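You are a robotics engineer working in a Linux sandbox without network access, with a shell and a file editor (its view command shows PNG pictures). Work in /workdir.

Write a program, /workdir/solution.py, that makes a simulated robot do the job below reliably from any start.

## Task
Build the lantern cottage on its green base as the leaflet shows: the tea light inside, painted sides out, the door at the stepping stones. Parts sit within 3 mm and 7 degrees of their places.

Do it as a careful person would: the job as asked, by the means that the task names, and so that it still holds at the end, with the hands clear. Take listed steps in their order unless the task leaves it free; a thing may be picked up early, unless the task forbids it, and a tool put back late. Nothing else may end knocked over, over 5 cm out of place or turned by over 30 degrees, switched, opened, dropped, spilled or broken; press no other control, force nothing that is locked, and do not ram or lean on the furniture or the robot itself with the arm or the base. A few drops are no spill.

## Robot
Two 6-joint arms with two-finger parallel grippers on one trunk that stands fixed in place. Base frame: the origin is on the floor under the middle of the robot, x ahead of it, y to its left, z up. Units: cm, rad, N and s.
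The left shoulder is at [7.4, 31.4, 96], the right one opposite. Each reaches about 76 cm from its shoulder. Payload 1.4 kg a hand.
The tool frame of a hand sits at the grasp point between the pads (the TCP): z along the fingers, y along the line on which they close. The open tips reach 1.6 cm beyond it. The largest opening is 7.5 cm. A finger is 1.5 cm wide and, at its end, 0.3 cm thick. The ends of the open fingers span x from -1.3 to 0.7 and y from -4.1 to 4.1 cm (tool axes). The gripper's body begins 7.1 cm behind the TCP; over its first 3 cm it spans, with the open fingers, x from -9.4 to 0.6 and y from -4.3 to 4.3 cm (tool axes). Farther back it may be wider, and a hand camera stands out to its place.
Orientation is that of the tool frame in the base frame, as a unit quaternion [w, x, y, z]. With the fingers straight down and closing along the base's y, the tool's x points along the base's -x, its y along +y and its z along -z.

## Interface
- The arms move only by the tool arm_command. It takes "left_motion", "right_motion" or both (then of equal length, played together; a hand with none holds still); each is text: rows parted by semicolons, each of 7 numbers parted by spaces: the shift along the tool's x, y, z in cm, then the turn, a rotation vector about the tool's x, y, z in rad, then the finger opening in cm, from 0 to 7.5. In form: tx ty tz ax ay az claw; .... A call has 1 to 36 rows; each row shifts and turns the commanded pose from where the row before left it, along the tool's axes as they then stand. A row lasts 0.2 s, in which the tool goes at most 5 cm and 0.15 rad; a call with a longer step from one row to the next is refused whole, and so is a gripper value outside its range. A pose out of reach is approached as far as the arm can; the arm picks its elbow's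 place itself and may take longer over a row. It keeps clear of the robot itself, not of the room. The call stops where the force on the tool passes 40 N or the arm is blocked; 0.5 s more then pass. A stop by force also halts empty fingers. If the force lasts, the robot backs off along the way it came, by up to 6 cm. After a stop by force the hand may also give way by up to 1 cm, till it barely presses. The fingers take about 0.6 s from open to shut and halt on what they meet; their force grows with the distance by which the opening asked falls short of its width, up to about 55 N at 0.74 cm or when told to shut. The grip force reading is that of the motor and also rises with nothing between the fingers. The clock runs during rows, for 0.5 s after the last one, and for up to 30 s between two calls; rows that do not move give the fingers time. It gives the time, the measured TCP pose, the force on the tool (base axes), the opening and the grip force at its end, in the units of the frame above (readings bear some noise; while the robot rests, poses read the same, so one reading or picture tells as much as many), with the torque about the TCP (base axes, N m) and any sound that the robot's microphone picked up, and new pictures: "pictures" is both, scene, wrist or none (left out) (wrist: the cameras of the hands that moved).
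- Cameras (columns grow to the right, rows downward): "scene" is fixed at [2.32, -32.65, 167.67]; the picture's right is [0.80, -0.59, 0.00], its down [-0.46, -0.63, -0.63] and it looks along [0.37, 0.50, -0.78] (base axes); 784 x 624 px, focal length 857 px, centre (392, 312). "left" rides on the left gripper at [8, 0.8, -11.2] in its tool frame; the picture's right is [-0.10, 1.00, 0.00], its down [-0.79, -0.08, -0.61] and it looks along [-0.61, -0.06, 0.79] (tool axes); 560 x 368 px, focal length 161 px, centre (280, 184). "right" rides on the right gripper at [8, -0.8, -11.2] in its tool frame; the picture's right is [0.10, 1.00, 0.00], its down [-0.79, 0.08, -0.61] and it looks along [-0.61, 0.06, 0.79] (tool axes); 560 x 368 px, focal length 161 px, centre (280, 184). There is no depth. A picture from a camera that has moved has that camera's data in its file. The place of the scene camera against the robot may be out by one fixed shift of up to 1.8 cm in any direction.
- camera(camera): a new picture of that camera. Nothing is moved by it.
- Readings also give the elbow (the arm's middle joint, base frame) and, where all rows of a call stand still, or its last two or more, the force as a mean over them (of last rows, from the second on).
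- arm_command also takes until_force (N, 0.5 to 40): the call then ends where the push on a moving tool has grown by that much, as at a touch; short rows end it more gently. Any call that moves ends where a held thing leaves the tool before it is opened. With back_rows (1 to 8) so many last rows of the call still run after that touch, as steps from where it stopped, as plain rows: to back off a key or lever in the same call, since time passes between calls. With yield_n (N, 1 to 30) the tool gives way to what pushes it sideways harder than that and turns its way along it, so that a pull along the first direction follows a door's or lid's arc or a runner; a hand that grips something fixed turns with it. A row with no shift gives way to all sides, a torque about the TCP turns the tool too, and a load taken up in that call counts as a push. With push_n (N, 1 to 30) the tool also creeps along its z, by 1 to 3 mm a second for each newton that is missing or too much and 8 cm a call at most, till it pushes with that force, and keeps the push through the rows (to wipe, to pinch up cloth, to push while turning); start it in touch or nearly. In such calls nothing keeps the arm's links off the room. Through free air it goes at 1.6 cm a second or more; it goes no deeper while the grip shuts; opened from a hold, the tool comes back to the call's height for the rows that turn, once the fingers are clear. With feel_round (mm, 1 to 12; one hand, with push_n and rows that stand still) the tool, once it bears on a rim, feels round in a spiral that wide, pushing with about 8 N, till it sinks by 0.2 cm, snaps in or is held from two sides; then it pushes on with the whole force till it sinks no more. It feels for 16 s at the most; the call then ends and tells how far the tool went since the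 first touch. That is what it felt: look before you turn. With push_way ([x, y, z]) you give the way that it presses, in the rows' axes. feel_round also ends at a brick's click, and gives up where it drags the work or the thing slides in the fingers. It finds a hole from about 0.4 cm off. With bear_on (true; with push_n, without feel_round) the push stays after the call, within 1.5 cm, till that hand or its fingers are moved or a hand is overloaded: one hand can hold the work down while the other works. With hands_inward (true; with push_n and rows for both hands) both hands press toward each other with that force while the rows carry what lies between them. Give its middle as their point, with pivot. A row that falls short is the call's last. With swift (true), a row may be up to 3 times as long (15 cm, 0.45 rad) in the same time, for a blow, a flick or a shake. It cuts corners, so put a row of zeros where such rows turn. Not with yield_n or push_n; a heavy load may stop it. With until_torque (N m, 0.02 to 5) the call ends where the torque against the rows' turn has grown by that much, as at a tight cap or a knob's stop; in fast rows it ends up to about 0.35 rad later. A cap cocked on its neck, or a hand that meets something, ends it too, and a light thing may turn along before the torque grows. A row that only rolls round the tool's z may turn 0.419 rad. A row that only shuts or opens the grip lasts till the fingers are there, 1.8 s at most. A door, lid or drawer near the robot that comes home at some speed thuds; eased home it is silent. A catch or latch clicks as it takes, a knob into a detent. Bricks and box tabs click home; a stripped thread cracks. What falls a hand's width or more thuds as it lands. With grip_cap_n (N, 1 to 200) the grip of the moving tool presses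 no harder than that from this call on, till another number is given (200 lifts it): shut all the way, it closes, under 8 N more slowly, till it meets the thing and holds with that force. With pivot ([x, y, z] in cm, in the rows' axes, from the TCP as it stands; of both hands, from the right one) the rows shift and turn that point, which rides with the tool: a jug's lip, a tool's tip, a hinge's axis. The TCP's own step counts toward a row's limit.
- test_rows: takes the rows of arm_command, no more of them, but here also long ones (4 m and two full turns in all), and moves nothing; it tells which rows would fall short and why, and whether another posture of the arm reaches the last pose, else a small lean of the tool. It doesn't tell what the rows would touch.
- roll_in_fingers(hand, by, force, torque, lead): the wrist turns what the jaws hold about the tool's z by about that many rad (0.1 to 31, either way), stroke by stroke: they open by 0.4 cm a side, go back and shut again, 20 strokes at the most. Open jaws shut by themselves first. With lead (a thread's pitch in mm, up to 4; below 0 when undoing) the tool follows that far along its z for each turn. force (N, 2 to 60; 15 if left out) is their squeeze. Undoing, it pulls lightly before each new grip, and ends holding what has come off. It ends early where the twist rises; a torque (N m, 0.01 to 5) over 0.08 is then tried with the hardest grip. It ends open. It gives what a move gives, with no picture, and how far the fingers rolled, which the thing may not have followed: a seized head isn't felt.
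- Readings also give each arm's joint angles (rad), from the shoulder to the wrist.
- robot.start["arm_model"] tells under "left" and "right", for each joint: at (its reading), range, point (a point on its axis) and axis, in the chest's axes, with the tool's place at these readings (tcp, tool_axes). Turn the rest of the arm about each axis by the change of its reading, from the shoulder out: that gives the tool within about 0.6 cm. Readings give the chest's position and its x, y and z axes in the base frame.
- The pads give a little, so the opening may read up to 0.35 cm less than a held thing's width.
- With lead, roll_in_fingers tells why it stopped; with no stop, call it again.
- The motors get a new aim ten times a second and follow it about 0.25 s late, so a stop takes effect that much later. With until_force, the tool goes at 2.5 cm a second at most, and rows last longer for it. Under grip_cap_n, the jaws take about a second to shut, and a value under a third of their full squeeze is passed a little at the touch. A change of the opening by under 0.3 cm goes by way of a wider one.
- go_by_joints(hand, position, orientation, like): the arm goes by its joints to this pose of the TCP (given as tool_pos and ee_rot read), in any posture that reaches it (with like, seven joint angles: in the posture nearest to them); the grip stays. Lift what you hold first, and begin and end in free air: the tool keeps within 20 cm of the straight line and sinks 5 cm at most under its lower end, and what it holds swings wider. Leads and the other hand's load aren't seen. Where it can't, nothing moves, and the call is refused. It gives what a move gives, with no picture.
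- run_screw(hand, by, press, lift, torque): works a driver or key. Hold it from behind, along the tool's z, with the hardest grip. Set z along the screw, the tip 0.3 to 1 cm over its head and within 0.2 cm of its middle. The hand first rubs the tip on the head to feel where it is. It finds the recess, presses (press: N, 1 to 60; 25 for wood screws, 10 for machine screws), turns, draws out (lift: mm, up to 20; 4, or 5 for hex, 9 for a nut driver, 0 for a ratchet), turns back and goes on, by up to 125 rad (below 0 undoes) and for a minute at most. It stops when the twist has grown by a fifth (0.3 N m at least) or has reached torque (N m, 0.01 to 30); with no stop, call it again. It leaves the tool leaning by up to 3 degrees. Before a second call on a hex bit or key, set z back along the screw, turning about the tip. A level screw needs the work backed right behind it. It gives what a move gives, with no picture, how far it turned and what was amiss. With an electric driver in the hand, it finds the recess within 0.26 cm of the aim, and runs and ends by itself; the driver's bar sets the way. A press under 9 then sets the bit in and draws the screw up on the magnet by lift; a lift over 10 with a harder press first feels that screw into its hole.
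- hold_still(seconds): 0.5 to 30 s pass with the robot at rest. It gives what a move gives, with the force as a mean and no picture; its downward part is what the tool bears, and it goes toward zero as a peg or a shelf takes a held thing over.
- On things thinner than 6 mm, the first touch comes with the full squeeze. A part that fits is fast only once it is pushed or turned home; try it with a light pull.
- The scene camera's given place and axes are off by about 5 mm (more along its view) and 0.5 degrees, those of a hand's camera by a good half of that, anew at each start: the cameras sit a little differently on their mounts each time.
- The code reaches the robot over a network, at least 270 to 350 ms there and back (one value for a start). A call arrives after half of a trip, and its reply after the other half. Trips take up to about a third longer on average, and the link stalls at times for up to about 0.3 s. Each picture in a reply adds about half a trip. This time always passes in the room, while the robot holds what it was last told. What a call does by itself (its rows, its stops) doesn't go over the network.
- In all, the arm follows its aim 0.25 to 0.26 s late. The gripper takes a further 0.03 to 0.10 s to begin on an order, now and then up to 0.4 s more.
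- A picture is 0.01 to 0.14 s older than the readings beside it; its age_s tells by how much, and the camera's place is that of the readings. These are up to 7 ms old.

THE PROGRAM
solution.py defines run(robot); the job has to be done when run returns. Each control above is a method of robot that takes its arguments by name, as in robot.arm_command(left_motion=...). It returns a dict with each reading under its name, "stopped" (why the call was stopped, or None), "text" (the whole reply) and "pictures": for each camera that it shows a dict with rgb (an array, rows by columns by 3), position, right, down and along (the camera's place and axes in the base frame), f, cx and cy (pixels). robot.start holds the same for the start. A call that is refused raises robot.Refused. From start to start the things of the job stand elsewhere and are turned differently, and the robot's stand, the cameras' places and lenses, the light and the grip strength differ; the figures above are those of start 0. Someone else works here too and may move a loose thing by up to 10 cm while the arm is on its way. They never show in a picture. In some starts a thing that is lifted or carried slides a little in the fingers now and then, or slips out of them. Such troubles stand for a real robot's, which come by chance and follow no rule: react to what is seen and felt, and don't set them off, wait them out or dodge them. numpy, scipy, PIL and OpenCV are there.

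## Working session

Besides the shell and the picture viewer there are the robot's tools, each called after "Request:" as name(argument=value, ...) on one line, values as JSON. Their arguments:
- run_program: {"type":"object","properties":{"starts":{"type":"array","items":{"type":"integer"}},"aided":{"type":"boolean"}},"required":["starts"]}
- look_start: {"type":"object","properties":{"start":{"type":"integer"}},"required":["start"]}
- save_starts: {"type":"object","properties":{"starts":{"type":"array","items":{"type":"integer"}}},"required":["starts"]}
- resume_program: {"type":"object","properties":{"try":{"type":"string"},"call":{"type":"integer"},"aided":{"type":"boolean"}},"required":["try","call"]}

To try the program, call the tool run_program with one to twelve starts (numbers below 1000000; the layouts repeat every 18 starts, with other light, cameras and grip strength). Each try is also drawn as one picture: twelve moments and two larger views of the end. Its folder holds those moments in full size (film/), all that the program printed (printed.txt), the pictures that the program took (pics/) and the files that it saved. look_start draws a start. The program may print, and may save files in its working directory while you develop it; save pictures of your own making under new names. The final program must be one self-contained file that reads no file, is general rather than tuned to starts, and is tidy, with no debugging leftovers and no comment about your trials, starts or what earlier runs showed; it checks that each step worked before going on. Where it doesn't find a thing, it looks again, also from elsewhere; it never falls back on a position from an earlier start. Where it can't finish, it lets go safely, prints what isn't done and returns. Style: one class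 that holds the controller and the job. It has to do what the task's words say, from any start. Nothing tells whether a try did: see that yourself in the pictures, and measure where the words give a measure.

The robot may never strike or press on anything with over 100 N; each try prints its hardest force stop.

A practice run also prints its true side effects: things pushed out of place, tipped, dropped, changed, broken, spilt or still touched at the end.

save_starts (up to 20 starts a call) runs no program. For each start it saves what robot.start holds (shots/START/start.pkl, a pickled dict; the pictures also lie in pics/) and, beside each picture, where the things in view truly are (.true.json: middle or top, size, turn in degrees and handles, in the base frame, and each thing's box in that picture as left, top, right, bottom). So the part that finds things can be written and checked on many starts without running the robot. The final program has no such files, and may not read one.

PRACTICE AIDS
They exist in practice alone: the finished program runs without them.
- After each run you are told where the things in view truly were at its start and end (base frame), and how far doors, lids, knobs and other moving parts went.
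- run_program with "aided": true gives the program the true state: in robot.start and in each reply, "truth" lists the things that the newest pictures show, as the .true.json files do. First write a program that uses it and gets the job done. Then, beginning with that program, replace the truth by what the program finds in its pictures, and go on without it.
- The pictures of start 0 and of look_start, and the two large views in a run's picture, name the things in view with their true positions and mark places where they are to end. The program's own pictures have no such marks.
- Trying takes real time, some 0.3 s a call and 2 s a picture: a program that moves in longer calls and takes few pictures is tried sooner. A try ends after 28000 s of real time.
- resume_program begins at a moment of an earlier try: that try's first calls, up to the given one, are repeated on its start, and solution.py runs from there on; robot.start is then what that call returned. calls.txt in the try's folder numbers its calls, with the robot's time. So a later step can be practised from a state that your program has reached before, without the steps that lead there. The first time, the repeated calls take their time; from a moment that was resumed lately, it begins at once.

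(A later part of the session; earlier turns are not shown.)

```bash
cd /workdir; wc -l src/*.py; cat build.sh; cat src/a_core.py
```

```text
   319 src/a_core.py
   381 src/b_vision.py
   819 src/c_job.py
    78 src/e2.py
    98 src/e3.py
    13 src/e4.py
     2 src/e5.py
     3 src/e6.py
    18 src/e7.py
   143 src/x_dev.py
  1874 total
#!/bin/bash
cd /workdir; cat src/a_core.py src/b_vision.py src/c_job.py ${1:+src/x_dev.py src/$1.py} > solution.py
"""Builds the lantern cottage with two soft arms.

Every thing of the kit has a small solid model. The models are fitted to the edges in the
cameras' pictures, which tells both where the things are and how far each hand truly lies from
its reading. Units are cm and rad; a pose is a 4 x 4 matrix, and most functions take stacks.
"""
from itertools import permutations, product
from types import SimpleNamespace as Record

import cv2
import numpy as np
from scipy.linalg import block_diag
from scipy.sparse.csgraph import dijkstra
from scipy.spatial.transform import Rotation

DEG = np.pi / 180
TABLE = 74.0
SIDE = {"left": 1, "right": -1}
OTHER = {"left": "right", "right": "left"}
OPEN = 7.5


# ---------------------------------------------------------------- poses

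def shift(x=0.0, y=0.0, z=0.0):
    place = np.stack(np.broadcast_arrays(x, y, z), -1)
    pose = np.tile(np.eye(4), place.shape[:-1] + (1, 1))
    pose[..., :3, 3] = place
    return pose


def turn(axis, angle):
    i, j = {"x": (1, 2), "y": (2, 0), "z": (0, 1)}[axis]
    pose = np.tile(np.eye(4), np.shape(angle) + (1, 1))
    pose[..., i, i] = pose[..., j, j] = np.cos(angle)
    pose[..., j, i] = np.sin(angle)
    pose[..., i, j] = -np.sin(angle)
    return pose


def inverse(pose):
    back = pose.copy()
    back[..., :3, :3] = np.swapaxes(pose[..., :3, :3], -1, -2)
    back[..., :3, 3:] = -back[..., :3, :3] @ pose[..., :3, 3:]
    return back


def carry(pose, points):
    return points @ np.swapaxes(pose[..., :3, :3], -1, -2) + pose[..., None, :3, 3]


def step(six):
    """The pose of a shift followed by a rotation vector."""
    pose = shift(six[..., 0], six[..., 1], six[..., 2])
    pose[..., :3, :3] = Rotation.from_rotvec(six[..., 3:]).as_matrix()
    return pose


def between(first, second):
    """The step from one pose to another, in the first one's axes."""
    pose = inverse(first) @ second
    return np.concatenate([pose[..., :3, 3], Rotation.from_matrix(pose[..., :3, :3]).as_rotvec()], -1)


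def nudge(pose, six):
    """The pose shifted and turned on the spot, in the base's axes."""
    moved = step(six) @ pose
    moved[..., :3, 3] = pose[..., :3, 3] + six[..., :3]
    return moved


def offset(first, second):
    """The nudge that takes one pose to another."""
    spin = Rotation.from_matrix(second[..., :3, :3] @ np.swapaxes(first[..., :3, :3], -1, -2))
    return np.concatenate([second[..., :3, 3] - first[..., :3, 3], spin.as_rotvec()], -1)


def about(point, pose):
    """The pose's turn made about a point in place of the origin."""
    return shift(*point) @ pose @ inverse(shift(*point))


def spread(*six):
    """A covariance from three deviations in cm and three in degrees."""
    return np.diag(np.square(np.r_[six[:3], np.multiply(six[3:], DEG)]))


def size(vectors):
    return np.linalg.norm(vectors, axis=-1)


# ---------------------------------------------------------------- the arm

DOWN = np.diag([-1.0, 1.0, -1.0, 1.0])
UPPER_ARM, FOREARM, ELBOW_KINK = 26.4, np.hypot(24.5, 6.0), np.arctan2(6.0, 24.5)
JOINT_LOW = np.array([-1.6, -1.2, 0.24, -1.536, -1.536, -2.059])
JOINT_HIGH = np.array([1.6, 1.9, 2.7, 1.536, 1.536, 2.059])
JOINT_FRICTION = np.array([0.17, 0.35, 0.3, 0.3, 0.25, 0.22]) * DEG  # how far a joint trails its command


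def pointing(x, y, z, yaw=0.0, tilt=0.0):
    """A tool pose with the fingers down, tilted away from the hand's camera."""
    return shift(x, y, z) @ turn("z", yaw) @ turn("y", -tilt) @ DOWN


def links(hand, joints):
    """The frames of the elbow, the wrist's two bends and the tool."""
    q = np.moveaxis(joints, -1, 0)
    elbow = shift(6, 30 * SIDE[hand], 96) @ turn("z", q[0]) @ shift(2) @ turn("y", q[1]) @ shift(z=UPPER_ARM)
    pitch = elbow @ turn("y", q[2] - np.pi / 2) @ shift(24.5, 0, 6) @ turn("y", q[3] - np.pi / 2)
    swing = pitch @ shift(z=-7.4) @ turn("x", q[4])
    return elbow, pitch, swing, swing @ turn("z", q[5]) @ shift(-4.4, 0, -16.63) @ DOWN


def solve(hand, pose):
    """The joints for a tool pose, and about how many cm it lies inside the arm's limits."""
    x, y, z, place = (pose[..., :3, i] for i in range(4))
    wrist = place - 4.4 * x - 16.63 * z - (6, 30 * SIDE[hand], 96)
    heading = np.arctan2(wrist[..., 1], wrist[..., 0])
    c, s = np.cos(heading), np.sin(heading)
    swing = np.arcsin(np.clip(c * z[..., 1] - s * z[..., 0], -1, 1))
    pitch = np.arctan2(-z[..., 2], c * z[..., 0] + s * z[..., 1])
    out = size(wrist[..., :2]) - 2 - 7.4 * np.cos(pitch)
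    up = wrist[..., 2] + 7.4 * np.sin(pitch)
    span = np.hypot(out, up)
    bend = np.arccos(np.clip((span**2 - UPPER_ARM**2 - FOREARM**2) / (2 * UPPER_ARM * FOREARM), -1, 1))
    lift = np.arctan2(out, up) - np.arctan2(FOREARM * np.sin(bend), UPPER_ARM + FOREARM * np.cos(bend))
    ahead = np.stack([c * np.sin(pitch), s * np.sin(pitch), np.cos(pitch)], -1)
    roll = np.arctan2(-(ahead * y).sum(-1), -(ahead * x).sum(-1))
    elbow = bend + ELBOW_KINK
    joints = np.stack([heading, lift, elbow, pitch - lift - elbow + np.pi / 2, swing, roll], -1)
    free = np.minimum(joints - JOINT_LOW, JOINT_HIGH - joints).min(-1)
    return joints, np.minimum(UPPER_ARM + FOREARM - span, 25 * free)


def read_pose(reply, hand):
    w, *xyz = reply[hand + "_ee_rot"]
    pose = shift(*reply[hand + "_tool_pos"])
    pose[:3, :3] = Rotation.from_quat([*xyz, w]).as_matrix()
    return pose


def camera_pose(picture):
    u, _, v = np.linalg.svd(np.c_[picture["right"], picture["down"], picture["along"]])
    pose = shift(*picture["position"])
    pose[:3, :3] = u @ v
    return pose


# ---------------------------------------------------------------- solid models

COLOURS = {
    "table": (100, 88, 128), "green": (92, 138, 94), "groove": (45, 75, 48), "bush": (42, 100, 70),
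    "white": (185, 183, 182), "roof": (140, 68, 62), "ridge": (110, 55, 52), "pink": (160, 95, 118),
    "yellow": (150, 118, 45), "blue": (75, 105, 140), "wood": (125, 90, 55), "slot": (45, 32, 22),
    "grey": (120, 120, 140), "hole": (35, 33, 42), "flame": (190, 125, 45), "door": (115, 38, 30),
    "sill": (75, 42, 28), "dark": (38, 38, 40), "paper": (160, 155, 150), "any": (110, 110, 110),
}
PAINT = {name: i for i, name in enumerate(COLOURS)}
HULL_WAYS = np.array([way for way in product((-1.0, 0.0, 1.0), repeat=3) if 0 < np.abs(way).sum() < 3])
HULL_WAYS /= size(HULL_WAYS)[:, None]


def loft(rings, paint, caps=None, cuts=(), drawn=True):
    """A convex solid through rings of points, less the solids in cuts."""
    rings = np.array(rings, float)
    count, n = rings.shape[:2]
    points = rings.reshape(-1, 3)
    middle = points.mean(0)
    faces = [[i * n + j, i * n + (j + 1) % n, (i + 1) * n + (j + 1) % n, (i + 1) * n + j]
             for i in range(count - 1) for j in range(n)]
    paints = [paint] * len(faces) + list(caps or (paint, paint))
    faces += [list(range(n)), list(range((count - 1) * n, count * n))]
    normals, meeting = [], {}
    for index, face in enumerate(faces):
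        corners = points[face]
        normal = np.cross(corners, np.roll(corners, -1, 0)).sum(0)
        normals.append(normal / size(normal) * np.sign(normal @ (corners.mean(0) - middle)))
        for ends in zip(face, face[1:] + face[:1]):
            meeting.setdefault(tuple(sorted(ends)), []).append(index)
    normals = np.array(normals)
    return Record(points=points, normals=normals, cuts=list(cuts), drawn=drawn,
                  levels=np.array([(points[face] @ normal).max() for face, normal in zip(faces, normals)]),
                  paints=np.array([PAINT[name] for name in paints]),
                  edges=points[np.array(list(meeting))], flanks=normals[np.array(list(meeting.values()))],
                  middle=middle, radius=size(points - middle).max())


def upright(outline, low, high, paint, **more):
    return loft([[(x, y, z) for x, y in outline] for z in (low, high)], paint, **more)


def facing(outline, front, back, paint, **more):
    return loft([[(x, y, z) for x, z in outline] for y in (front, back)], paint, **more)


def box(width, height, x=0.0, y=0.0):
    return [(x + i * width / 2, y + j * height / 2) for i, j in ((-1, -1), (1, -1), (1, 1), (-1, 1))]


def ring(radius, x=0.0, y=0.0, n=24):
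    return [(x + radius * np.cos(a), y + radius * np.sin(a)) for a in np.arange(n) * 2 * np.pi / n]


def rounded(width, height, radius, x=0.0, y=0.0, n=5):
    return [(cx + radius * np.cos(a), cy + radius * np.sin(a))
            for k, (cx, cy) in enumerate(box(width - 2 * radius, height - 2 * radius, x, y))
            for a in (k + 2 + np.linspace(0, 1, n)) * np.pi / 2]


def egg(radius, half_height, x, y, z, paint, n):
    return loft([[(u, v, z - half_height * np.cos(a)) for u, v in ring(radius * np.sin(a), x, y, n)]
                 for a in np.linspace(0.25, np.pi - 0.25, 7)], paint)


def model(*solids):
    drawn = [part for solid in solids if solid.drawn for part in [solid] + solid.cuts]
    flanks = np.concatenate([part.flanks for part in drawn])
    points = np.concatenate([solid.points for solid in solids])
    middle = (points.min(0) + points.max(0)) / 2
    rims = np.concatenate([solid.edges for solid in solids if solid.radius > 1.7] + [solids[0].edges])
    outline = (rims[:, :1] + np.linspace(0, 1, 9)[:, None] * (rims[:, 1:] - rims[:, :1])).reshape(-1, 3)
    outline = np.concatenate([points, outline])
    return Record(solids=solids, edges=np.concatenate([part.edges for part in drawn]), flanks=flanks,
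                  smooth=(flanks[:, 0] * flanks[:, 1]).sum(1) > 0.8, points=points,
                  middle=middle, radius=size(points - middle).max(),
                  hulls=np.array([(solid.points @ HULL_WAYS.T).max(0) for solid in solids]),
                  outline=outline[np.unique(np.round(outline / 1.1), axis=0, return_index=True)[1]])


# The base's origin is under the middle of the house, with the stepping stones toward its -y.
# A panel's origin is the middle of its foot, with the painted side toward its -y.
LAWN, FLOOR = 1.95, 1.17
GABLE_OUTLINE = [(-4.4, 0), (4.4, 0), (4.4, 6.17), (0, 10.57), (-4.4, 6.17)]


def panel(outline, paint, windows, marks):
    cuts = [facing(window, -0.59, 0.59, "white") for window in windows]
    return model(facing(outline, -0.59, 0.59, "white", caps=(paint, "white"), cuts=cuts),
                 *[facing(mark, -0.61, -0.57, colour, drawn=colour == "door") for mark, colour in marks])


MODELS = {
    "base": model(
        upright(rounded(17.6, 15.6, 1.97, 1.99, -1.19), 0, LAWN, "green",
                cuts=[upright(box(8.91, 10.12), FLOOR, LAWN, "groove")]),
        upright(box(6.28, 7.46), FLOOR - 0.01, LAWN, "groove", caps=("groove", "green"),
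                cuts=[upright(ring(1.99), FLOOR, LAWN, "groove")]),
        egg(1.47, 1.47, 8.2, -5.99, 2.85, "bush", 16),
        *[upright(rounded(2.12, 0.98, 0.45, x, y, 3), LAWN, LAWN + 0.06, "white")
          for x, y in ((0.02, -5.88), (0.32, -7.09), (-0.18, -8.3))]),
    "wall": panel(box(7.5, 6.08, 0, 3.04), "pink", [box(1.58, 2.02, x, 3.75) for x in (-1.7, 1.7)],
                  [(box(2.2, 0.3, x, 2.49), "sill") for x in (-1.7, 1.7)]),
    "window gable": panel(GABLE_OUTLINE, "blue", [box(2.4, 2.4, 0, 3.96)], [(box(3, 0.3, 0, 2.51), "sill")]),
    "door gable": panel(GABLE_OUTLINE, "yellow", [ring(0.78, 0, 6.95, 12)],
                        [(box(2.1, 0.3, 0, 5.9), "sill"),
                         ([(-1.19, 0.9), (1.19, 0.9)] + ring(1.19, 0, 3.54, 12)[:7], "door")]),
    "stand": model(upright(rounded(11, 11, 0.49, n=4), 0, 1.52, "wood",
                           cuts=[upright(box(9.2, 1.45, 0, y), 0.7, 1.52, "slot") for y in (-3.5, 3.5)])),
    "roof": model(
        *[facing([(s * 5.4, 0.63), (s * 5.4, 1.52), (s * 0.67, 6.22), (0, 6.22), (0, 6)], -5.8, 5.8, "roof")
          for s in (-1, 1)],
        upright(box(1.34, 11.6), 6.22, 7.79, "ridge"),
        upright(box(1.17, 1.17, 0, 3.59), 7.79, 8.89, "white"),
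        *[facing([(s * 5.37, 0), (s * 5.37, 0.62), (0, 6), (0, 5.34)], end * 5.17, end * 5.8, "white")
          for s in (-1, 1) for end in (-1, 1)]),
    "chimney": model(upright(box(2.33, 2.33), 0, 2.78, "grey", cuts=[upright(box(1.32, 1.32), 0, 2.78, "hole")])),
    "tea light": model(upright(ring(1.9), 0, 1.97, "white"), egg(0.4, 0.85, 0, 0, 2.64, "flame", 10)),
    "leaflet": model(loft([[(x, y, z) for y, z in ((-9.69, 0.43), (-9.44, 0.33), (5.6, 26.36), (5.35, 26.46))]
                           for x in (-21, 21)], "paper")),
}

# A finger's cross-sections: height along the tool, back edge, inner face, outer face.
FINGER = np.array([(1.45, -0.55, 0.0, 0.3), (-0.55, -2.3, 0.04, 0.58),
                   (-2.5, -4.05, 0.16, 1.29), (-5.0, -7.0, 0.33, 2.35)])


def hand_model(opening):
    solids = [upright(box(10.1, 8.6, -4.35), -9.4, -5.9, "dark", drawn=False),
              upright(ring(3, -4.4, 0, 8), -20, -9.4, "dark", drawn=False)]
    for s in (-1, 1):
        rings = [[(x, s * (opening / 2 + y), z) for x, y in ((0.6, inner), (0.6, outer), (back, outer), (back, inner))]
                 for z, back, inner, outer in FINGER]
        solids += [loft(rings[k:k + 2], "dark") for k in range(3)]
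        solids.append(upright(box(10.1, 2.1, -4.35, s * (opening / 2 + 1.45)), -6.8, -4.9, "dark", drawn=False))
    return model(*solids)


def hand_balls(opening):
    """Balls (x, y, z, radius) that fill the gripper and its camera."""
    balls = [(x, y, -7.6, 1.9) for x in (-7.8, -5.6, -3.3, -1.1) for y in (-2.7, -0.9, 0.9, 2.7)]
    balls += [(-4.4, 0, z, 3.5) for z in (-11, -14, -17)] + [(9, 0, -12, 2.6), (5, 0, -13, 1.6), (1.5, 0, -13, 1.6)]
    for z in (1.3, 0.6, -0.3, -1.3, -2.4, -3.6, -5.0):
        back, inner, outer = (np.interp(-z, -FINGER[:, 0], FINGER[:, k]) for k in (1, 2, 3))
        radius = (outer - inner) / 2
        for x in np.linspace(back + radius, 0.6 - radius, 2 + int(-back / 1.4)):
            balls += [(x, s * (opening / 2 + inner + radius), z, radius) for s in (-1, 1)]
    return np.array(balls + [(x, s * (opening / 2 + 1.45), -5.9, 1.2) for x in np.linspace(-8.3, -0.4, 5) for s in (-1, 1)])


def arm_balls(hand, joints):
    """The middles and radii of balls on the wrist, its motor and the forearm."""
    elbow, pitch, _, _ = links(hand, joints)
    wrist = carry(pitch, np.array([(0, 0, 0), (0, 0, -7.4), (5.8, 0, -6.8)]))
    forearm = wrist[..., :1, :] + np.linspace(0.25, 1, 4)[:, None] * (elbow - pitch)[..., None, :3, 3]
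    return np.concatenate([wrist, forearm], -2), np.r_[4.2, 4.2, 3.9, [4.5] * 4]


def distance(shape, pose, points, reach):
    """How far points are from a model at least; only those within reach are told exactly."""
    local = (points - pose[:3, 3]) @ pose[:3, :3]
    gap = size(local - shape.middle) - shape.radius
    near = gap < reach
    if shape is MODELS["leaflet"]:
        sheet = shape.solids[0]
        gap[near] = (local[near] @ sheet.normals.T - sheet.levels).max(-1)
    else:
        gap[near] = ((local[near] @ HULL_WAYS.T)[:, None] - shape.hulls).max(-1).min(-1)
    return gap
```

```bash
cd /workdir; cat src/b_vision.py
```

```text
# ---------------------------------------------------------------- frames and views

def frame(name, pose, parent=None, shape=None, **more):
    """Something with an uncertain pose, which may ride on a parent and may have a solid model."""
    return Record(name=name, pose=pose, prior=pose, cov=None, parent=parent, shape=shape, lost=False, **more)


def expect(item, pose, cov):
    """Sets where a frame is thought to be, and how surely, in its parent's axes."""
    axes = np.kron(np.eye(2), pose[:3, :3])
    item.pose = item.prior = pose
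    item.cov = axes.T @ cov @ axes


def lineage(item):
    return [item] + (lineage(item.parent) if item.parent else [])


def where(item):
    return where(item.parent) @ item.pose if item.parent else item.pose


def rides_on(item, carrier):
    return any(link is carrier for link in lineage(item))


def missing(item):
    return any(link.lost for link in lineage(item))


def view_of(picture, camera, **more):
    return Record(camera=camera, image=picture["rgb"].astype(np.float32), likeness=None, focal=picture["f"],
                  centre=np.array([picture["cx"], picture["cy"]]) - 0.5,
                  limits=np.array(picture["rgb"].shape[1::-1]), **more)


def altered(record, **changes):
    return Record(**{**vars(record), **changes})


def project(view, points):
    return points[..., :2] / np.maximum(points[..., 2:], 1e-3) * view.focal + view.centre


def shows(view, item):
    """Whether the middle of a thing lies within the picture."""
    pixel = project(view, carry(inverse(where(view.camera)) @ where(item), item.shape.middle[None]))
    return ((0 < pixel) & (pixel < view.limits)).all()


def rays(view, pixels):
    ways = np.c_[(pixels - view.centre) / view.focal, np.ones(len(pixels))]
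    return ways / size(ways)[:, None]


def sample(image, pixels):
    grid = pixels.astype(np.float32).reshape(len(pixels), -1, 2)
    found = cv2.remap(image, grid[..., 0], grid[..., 1], cv2.INTER_LINEAR, borderMode=cv2.BORDER_REPLICATE)
    return found.reshape(pixels.shape[:-1] + image.shape[2:])


def toward(origin, ways, middle, radius):
    """Which rays pass through a ball."""
    gap = middle - origin
    outside = gap @ gap - radius**2
    return np.nonzero(ways @ gap > np.sqrt(outside))[0] if outside > 0 else np.arange(len(ways))


def passage(solid, origin, ways, grow=0.0):
    """Where rays enter and leave a convex solid, and by which faces."""
    slope = ways @ solid.normals.T
    slope[np.abs(slope) < 1e-9] = 1e-9
    depth = (solid.levels + grow - solid.normals @ origin) / slope
    enter, leave = np.where(slope < 0, depth, -1e9), np.where(slope > 0, depth, 1e9)
    return enter.max(1), leave.min(1), enter.argmax(1), leave.argmin(1)


def on_table(view, pixels):
    camera = where(view.camera)
    ways = rays(view, pixels) @ camera[:3, :3].T
    return camera[:2, 3] + ways[:, :2] * (TABLE - camera[2, 3]) / np.minimum(ways[:, 2:], -0.01)


def inside(outline, points):
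    """How far points lie inside a convex outline that runs anticlockwise."""
    run = np.roll(outline, -1, 0) - outline
    normals = run[:, ::-1] * (-1, 1) / size(run)[:, None]
    return (points @ normals.T - (outline * normals).sum(1)).min(-1)


def cast(view, pixels):
    """What the models show at these pixels: depth, normal, paint and the body's number."""
    camera = where(view.camera)
    ways = rays(view, pixels)
    fall = -ways @ camera[2, :3]
    depth = np.where(fall > 0.05, (camera[2, 3] - TABLE) / np.maximum(fall, 0.05), 1e4)
    normal = np.tile([0.0, 0.0, 1.0], (len(ways), 1))
    paint = np.where(inside(view.table, on_table(view, pixels)) > 0, PAINT["table"], PAINT["any"])
    owner = np.full(len(ways), -1)
    for number, body in enumerate(view.bodies):
        pose = where(body)
        local = inverse(pose) @ camera
        origin, local_ways = local[:3, 3], ways @ local[:3, :3].T
        near = toward(origin, local_ways, body.shape.middle, body.shape.radius)
        for solid in body.shape.solids if len(near) else ():
            hit = near[toward(origin, local_ways[near], solid.middle, solid.radius)]
            if not len(hit):
                continue
            enter, leave, face, _ = passage(solid, origin, local_ways[hit])
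            normals, paints = solid.normals[face], solid.paints[face]
            for cut in solid.cuts:
                start, end, _, inner = passage(cut, origin, local_ways[hit], 1e-3)
                hollow = (start <= enter) & (enter < end)
                enter = np.where(hollow, end, enter)
                normals[hollow], paints[hollow] = -cut.normals[inner[hollow]], cut.paints[inner[hollow]]
            first = (0 < enter) & (enter < leave) & (enter < depth[hit])
            hit = hit[first]
            depth[hit], paint[hit], owner[hit] = enter[first], paints[first], number
            normal[hit] = normals[first] @ pose[:3, :3].T
    return depth, normal, paint, owner


def keep(marks, which):
    return Record(**{name: values[which] for name, values in vars(marks).items()})


def edge_marks(view, names, gap):
    """Points on the visible edges of the named bodies, with the paints on their two sides."""
    to_camera = inverse(where(view.camera))
    rows = []
    for number, body in enumerate(view.bodies):
        if body.name not in names:
            continue
        shape, pose = body.shape, to_camera @ where(body)
        front = np.einsum("ekj,ej->ek", shape.flanks, inverse(pose)[:3, 3] - shape.edges[:, 0]) > 0
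        ends = carry(pose, shape.edges)
        run = np.diff(project(view, ends), axis=1)[:, 0]
        length = size(run)
        shown = (~shape.smooth | (front[:, 0] != front[:, 1])) & (ends[..., 2].min(1) > 1) & (length > 0.7)
        count = np.where(shown, np.clip(np.round(length / gap), 1, 60), 0).astype(int)
        edge = np.repeat(np.arange(len(count)), count)
        part = (np.arange(len(edge)) - np.repeat(np.cumsum(count) - count, count) + 0.5) / count[edge]
        point = shape.edges[edge, 0] + part[:, None] * (shape.edges[edge, 1] - shape.edges[edge, 0])
        seen = carry(pose, point)
        rows.append((np.full(len(edge), number), edge + 1000 * number, point, project(view, seen), size(seen),
                     run[edge, ::-1] * (-1, 1) / length[edge, None], np.minimum(length[edge] / count[edge] / gap, 1)))
    if not rows:
        return None
    marks = Record(**dict(zip(("body", "edge", "point", "pixel", "depth", "across", "weight"), map(np.concatenate, zip(*rows)))))
    marks = keep(marks, ((marks.pixel > 3) & (marks.pixel < view.limits - 4)).all(1))
    marks = keep(marks, cast(view, marks.pixel)[0] > marks.depth - 0.04)
    beside = marks.pixel[:, None] + np.array([-2, -0.5, 0.5, 2])[:, None] * marks.across[:, None]
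    depth, normal, paint, owner = (found.reshape((-1, 4) + found.shape[1:])
                                   for found in cast(view, beside.reshape(-1, 2)))
    change = (paint[:, 1:] != paint[:, :-1]) | ((normal[:, 1:] * normal[:, :-1]).sum(-1) < 0.8)
    own = (owner == marks.body[:, None]) & (np.abs(depth / marks.depth[:, None] - 1) < 0.005 + 6 / view.focal)
    robot = np.array([body.name.startswith(tuple(SIDE)) for body in view.bodies] + [False])
    marks.paint = paint
    marks.weight *= np.where(change[:, 0] | change[:, 2], 0.25, 1)
    marks.sure = np.where((paint == PAINT["any"]).any(1), 0.25, 1)
    marks = keep(marks, change[:, 1] & own[:, 1:3].any(1) & (robot[marks.body] | ~robot[owner].any(1)))
    return marks if len(marks.body) else None


def tone(colour):
    """Log colour as red and blue against green, and brightness."""
    level = np.log(np.maximum(colour, 0) + 8.0)
    return np.stack([level[..., 0] - level[..., 1], level[..., 2] - level[..., 1], level.mean(-1)], -1)


TONES = tone(np.array(list(COLOURS.values()), float))


def mismatch(found, paint):
    """How unlike a paint a tone is; gloss may wash its colour out."""
    hue, wanted = found[..., :2], TONES[paint][..., :2]
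    strength = np.clip((hue * wanted).sum(-1) / ((wanted**2).sum(-1) + 1e-4), 0.55, 1.35)
    miss = ((hue - strength[..., None] * wanted)**2).sum(-1) / 0.11**2 + ((found[..., 2] - TONES[paint][..., 2]) / 0.6)**2
    return np.where(paint == PAINT["any"], 3.0, miss)


def match_edges(view, marks, reach):
    """Gives each mark its three likeliest edges in the picture, within reach pixels."""
    places = np.arange(-reach - 2, reach + 2.01, 0.5)
    line = marks.pixel[:, None] + places[:, None] * marks.across[:, None]
    along = marks.across[:, None, ::-1] * (1, -1)
    colour = sum(sample(view.image, line + side * along) for side in (-0.9, 0, 0.9)) / 3
    slope = size(2 * (colour[:, 5:-3] - colour[:, 3:-5]) + colour[:, 6:-2] - colour[:, 2:-6]) / 4
    before, after = tone((colour[:, :-8] + colour[:, 1:-7]) / 2), tone((colour[:, 8:] + colour[:, 7:-1]) / 2)
    paint = marks.paint[:, :, None]
    quality = slope**2 / (slope**2 + 25)
    for found, near, far in ((before, 1, 0), (after, 2, 3)):
        quality *= 0.1 + np.exp(-np.minimum(mismatch(found, paint[:, near]), mismatch(found, paint[:, far])) / 4)
    jump, wanted = after - before, TONES[paint[:, 2]] - TONES[paint[:, 1]]
    contrast = (jump**2 * (0.6, 0.6, 3)).sum(-1)
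    expected = (wanted**2 * (1, 1, 0.15)).sum(-1) + 0.02
    agreement = np.clip(2.5 * (jump * wanted * (1, 1, 0.15)).sum(-1) / expected, 0.02, 1)
    quality *= contrast / (contrast + 0.06) * (agreement + (1 - agreement) * 0.02 / expected)
    quality[:, [0, -1]] = 0
    quality[:, 1:-1] *= (slope[:, 1:-1] > slope[:, :-2]) & (slope[:, 1:-1] >= slope[:, 2:])
    best = np.clip(np.argsort(-quality, 1)[:, :3], 1, slope.shape[1] - 2)
    left, top, right = (np.take_along_axis(slope, best + k, 1) for k in (-1, 0, 1))
    marks.found = places[4 + best] + np.clip((left - right) / np.minimum(4 * (left - 2 * top + right), -1e-6), -0.25, 0.25)
    marks.quality = np.take_along_axis(quality, best, 1)
    return marks


def edge_errors(view, marks, columns, blur):
    """The marks' distances from their edges, their weights, and how the frames would change them."""
    camera = where(view.camera)
    poses = np.array([where(body) for body in view.bodies])[marks.body]
    points = carry(poses, marks.point[:, None])[:, 0]
    seen = carry(inverse(camera), points)
    gaps = ((project(view, seen) - marks.pixel) * marks.across).sum(1)[:, None] - marks.found
    belief = marks.quality * np.exp(-0.5 * (gaps / blur)**2)
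    total = belief.sum(1)
    marks.hit = marks.weight * total / (total + 0.04)
    pull = np.c_[marks.across, -(marks.across * seen[:, :2]).sum(1) / seen[:, 2]] * view.focal / seen[:, 2:]
    pull = pull @ camera[:3, :3].T
    slopes = np.zeros((len(points), 6 * len(columns)))
    movers = [(item, marks.body == number, 1) for number in np.unique(marks.body) for item in lineage(view.bodies[number])]
    for item, rows, sign in movers + [(item, slice(None), -1) for item in lineage(view.camera)]:
        if id(item) in columns:
            pose = where(item)
            local = pull[rows] @ pose[:3, :3]
            slopes[rows, columns[id(item)]] += sign * np.c_[local, np.cross(carry(inverse(pose), points[rows]), local)]
    return (belief * gaps).sum(1) / (total + 1e-12), marks.hit, slopes


BIAS = (0.3, 0.02)
EDGE_FULL = 3
def evidence(view, marks, rows, weights):
    """The weighted products of the marks' rows, allowing for each edge to be a little off as a whole."""
    firsts = np.flatnonzero(np.diff(marks.edge, prepend=-1))
    weighted = rows * weights[:, None]
    shared = np.add.reduceat(weighted, firsts)
    doubt = BIAS[0]**2 + (BIAS[1] * view.focal / marks.depth[firsts])**2
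    return weighted.T @ rows - shared.T / (np.add.reduceat(weights, firsts) + 1 / doubt) @ shared


# Stages of a fit: how far to search for edges, and the blurs with which they are weighed, in pixels.
FINE = ((4, (2, 1.2, 0.8)), (2.5, (0.7, 0.6)))
NEAR = ((10, (5, 3.5, 2.5)),) + FINE
WIDE = ((25, (15, 10, 7, 5)), (18, (7, 5))) + NEAR


def fit(views, free, bodies, stages):
    """Moves the free frames so that the bodies' edges lie on those in the pictures.

    Returns for each body's name the length of edge in view and the share of it that was found.
    """
    names = [body.name for body in bodies]
    columns = {id(item): slice(6 * i, 6 * i + 6) for i, item in enumerate(free)}
    priors = np.array([item.prior for item in free])
    stiffness = block_diag(*[np.linalg.inv(item.cov) for item in free])
    for reach, blurs in stages:
        marked = [(view, edge_marks(view, names, 2.5 if reach < 5 else 4)) for view in views]
        marked = [(view, match_edges(view, marks, reach)) for view, marks in marked if marks]
        for blur in np.repeat(blurs, 2):
            normal = stiffness.copy()
            pull = stiffness @ between(priors, np.array([item.pose for item in free])).ravel()
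            for view, marks in marked:
                errors, weights, slopes = edge_errors(view, marks, columns, blur)
                terms = evidence(view, marks, np.c_[slopes, errors], weights / max(blur, 0.9)**2)
                normal += terms[:-1, :-1]
                pull += terms[:-1, -1]
            for item, change in zip(free, step(-np.linalg.solve(normal, pull).reshape(-1, 6))):
                item.pose = item.pose @ change
    sums = {name: np.zeros(3) for name in names}
    for view, marks in marked:
        firsts = np.flatnonzero(np.diff(marks.edge, prepend=-1))
        length, hit = (np.add.reduceat(values * marks.sure, firsts) for values in (marks.weight, marks.hit))
        for number, *values in zip(marks.body[firsts], length, hit, (hit - 0.4 * length) / (length + EDGE_FULL)):
            sums[view.bodies[number].name] += values
    return {name: Record(length=length, share=hit / (length + 1e-9), votes=votes) for name, (length, hit, votes) in sums.items()}


# ---------------------------------------------------------------- searching by colour

def lattice(xs, ys):
    return np.stack(np.meshgrid(xs, ys), -1).reshape(-1, 2)


def likeness(view):
    """How well each pixel suits each paint; one on the table must also be like those around it."""
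    if view.likeness is None:
        tones = tone(cv2.GaussianBlur(view.image, (0, 0), 0.6))
        view.likeness = np.stack([np.exp(-mismatch(tones, paint) / 4) for paint in PAINT.values()], -1).astype(np.float32)
        table = view.likeness[..., PAINT["table"]]
        around = cv2.GaussianBlur(np.dstack([tones, np.ones_like(table)]) * (table[..., None]**3 + 1e-6), (0, 0), 12)
        table *= np.exp(-(((tones - around[..., :3] / around[..., 3:]) / (0.09, 0.13, 0.4))**2).sum(-1))
    return view.likeness


def table_top(view):
    """Points of the table's plane where the picture has the table's colour."""
    mask = (likeness(view)[..., PAINT["table"]] > 0.5) & (tone(view.image)[..., :2] > (0.02, 0.13)).all(-1)
    mask = cv2.erode(mask.astype(np.uint8), np.ones((5, 5)))
    _, labels, stats, _ = cv2.connectedComponentsWithStats(mask)
    pixels = np.argwhere((mask > 0) & (stats[labels, cv2.CC_STAT_AREA] > 800))[::5, ::-1]
    points = on_table(view, pixels)
    return points[size(points - where(view.camera)[:2, 3]) < 75]


def scorer(view, members):
    """A function that tells how much better the picture is explained with painted points at given places.

    It also takes points around those, which the other bodies should explain.
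    """
    rest = altered(view, bodies=[body for body in view.bodies if not any(body is member for member in members)])
    width, height = view.limits
    grid = lattice(np.arange(0.5, width, 2), np.arange(0.5, height, 2))
    depth, _, paint, _ = cast(rest, grid)
    depth[inside(view.table, on_table(view, grid)) < 0] = -np.inf
    depth, paint = (found.reshape(height // 2, -1).repeat(2, 0).repeat(2, 1) for found in (depth, paint))
    likes = likeness(view)
    plain = np.maximum(np.take_along_axis(likes, paint[..., None], -1), likes[..., [PAINT["table"]]])
    gains = np.concatenate([likes - plain, plain - 1], -1)
    to_camera = inverse(where(view.camera))

    def gain(points, paints):
        seen = carry(to_camera, points)
        pixels = project(view, seen) + 0.5
        within = np.clip(pixels, 0, view.limits - 1)
        u, v = np.moveaxis(within.astype(int), -1, 0)
        return gains[v, u, paints] * ((pixels == within).all(-1) & (size(seen) < depth[v, u] + 1))

    def score(moves, points, paints, around):
        return gain(moves[:, None] + points, paints).sum(-1) * (1 + gain(moves[:, None] + around, -1).mean(-1))
    return score


def silhouette(view, members, middle, radius):
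    """Points on the members as the camera sees them, their paints, and points just around them."""
    pose = shift(*where(view.camera)[:3, 3])
    reach = size(middle - pose[:3, 3])
    pose[:3, :3] = Rotation.align_vectors(middle - pose[:3, 3], (0, 0, 1))[0].as_matrix()
    lens = altered(view, camera=frame("lens", pose), bodies=members, focal=14 * reach / radius, centre=np.full(2, 15.5))
    pixels = lattice(range(32), range(32))
    depth, _, paint, owner = cast(lens, pixels)
    own = owner >= 0
    near = cv2.dilate(own.astype(np.uint8).reshape(32, 32), np.ones((5, 5))).ravel() > 0
    points = carry(pose, rays(lens, pixels) * np.where(own, depth, np.minimum(depth, reach))[:, None])
    return points[own], paint[own], points[(near | ~own.any()) & ~own]


def search(views, item, attitudes, places):
    """The likeliest poses of a thing with its riders, among rows of attitudes and places on the table."""
    members = [body for body in views[0].bodies if rides_on(body, item)]
    scores = [scorer(view, members) for view in views]
    item.pose = np.eye(4)
    cloud = np.concatenate([carry(where(member), member.shape.outline) for member in members])
    middle = (cloud.min(0) + cloud.max(0)) / 2
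    radius = size(cloud - middle).max()
    attitudes = attitudes.copy()
    attitudes[..., :2, 3] -= carry(attitudes, middle[None])[..., 0, :2]
    spots, promise = np.pad(places, ((0, 0), (0, 1))), np.zeros(len(places))
    around = np.array([(x, y, TABLE) for x, y in ring(1.2 * radius + 1)])
    for member, score in product(members, scores):
        shape = member.shape
        core = carry(attitudes.reshape(-1, 4, 4) @ where(member), 0.75 * shape.outline + 0.25 * shape.middle)
        core = np.random.default_rng(0).choice(core.reshape(-1, 3), 32)
        promise += np.maximum(score(spots, core, shape.solids[0].paints[-2], around),
                              0.6 * score(spots, core, PAINT["white"], around))
    moves = np.pad(lattice(range(-4, 5), range(-4, 5)), ((0, 0), (0, 1))) * max(radius / 11, 0.3)
    large, found = radius > 4, []
    for _ in range(3 if large else 12):
        spot = spots[promise.argmax()]
        promise[size(spots - spot) < 0.5 * radius + 1.5] = -np.inf
        for row in attitudes:
            totals = []
            for attitude in row:
                item.pose = shift(*spot) @ attitude
                centre = carry(item.pose, middle[None])[0]
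                totals.append(sum(score(moves, *silhouette(view, members, centre, radius)) for view, score in zip(views, scores)))
            best = np.max(totals, 1)
            peaks = [i for i in np.argsort(-best) if not large or best[i] >= max(best[i - 1], best[(i + 1) % len(best)])]
            found += [(best[i], shift(*(spot + moves[totals[i].argmax()])) @ row[i]) for i in peaks[:3]]
    return [pose for _, pose in sorted(found, key=lambda entry: -entry[0])[:5 if large else 9]]
```

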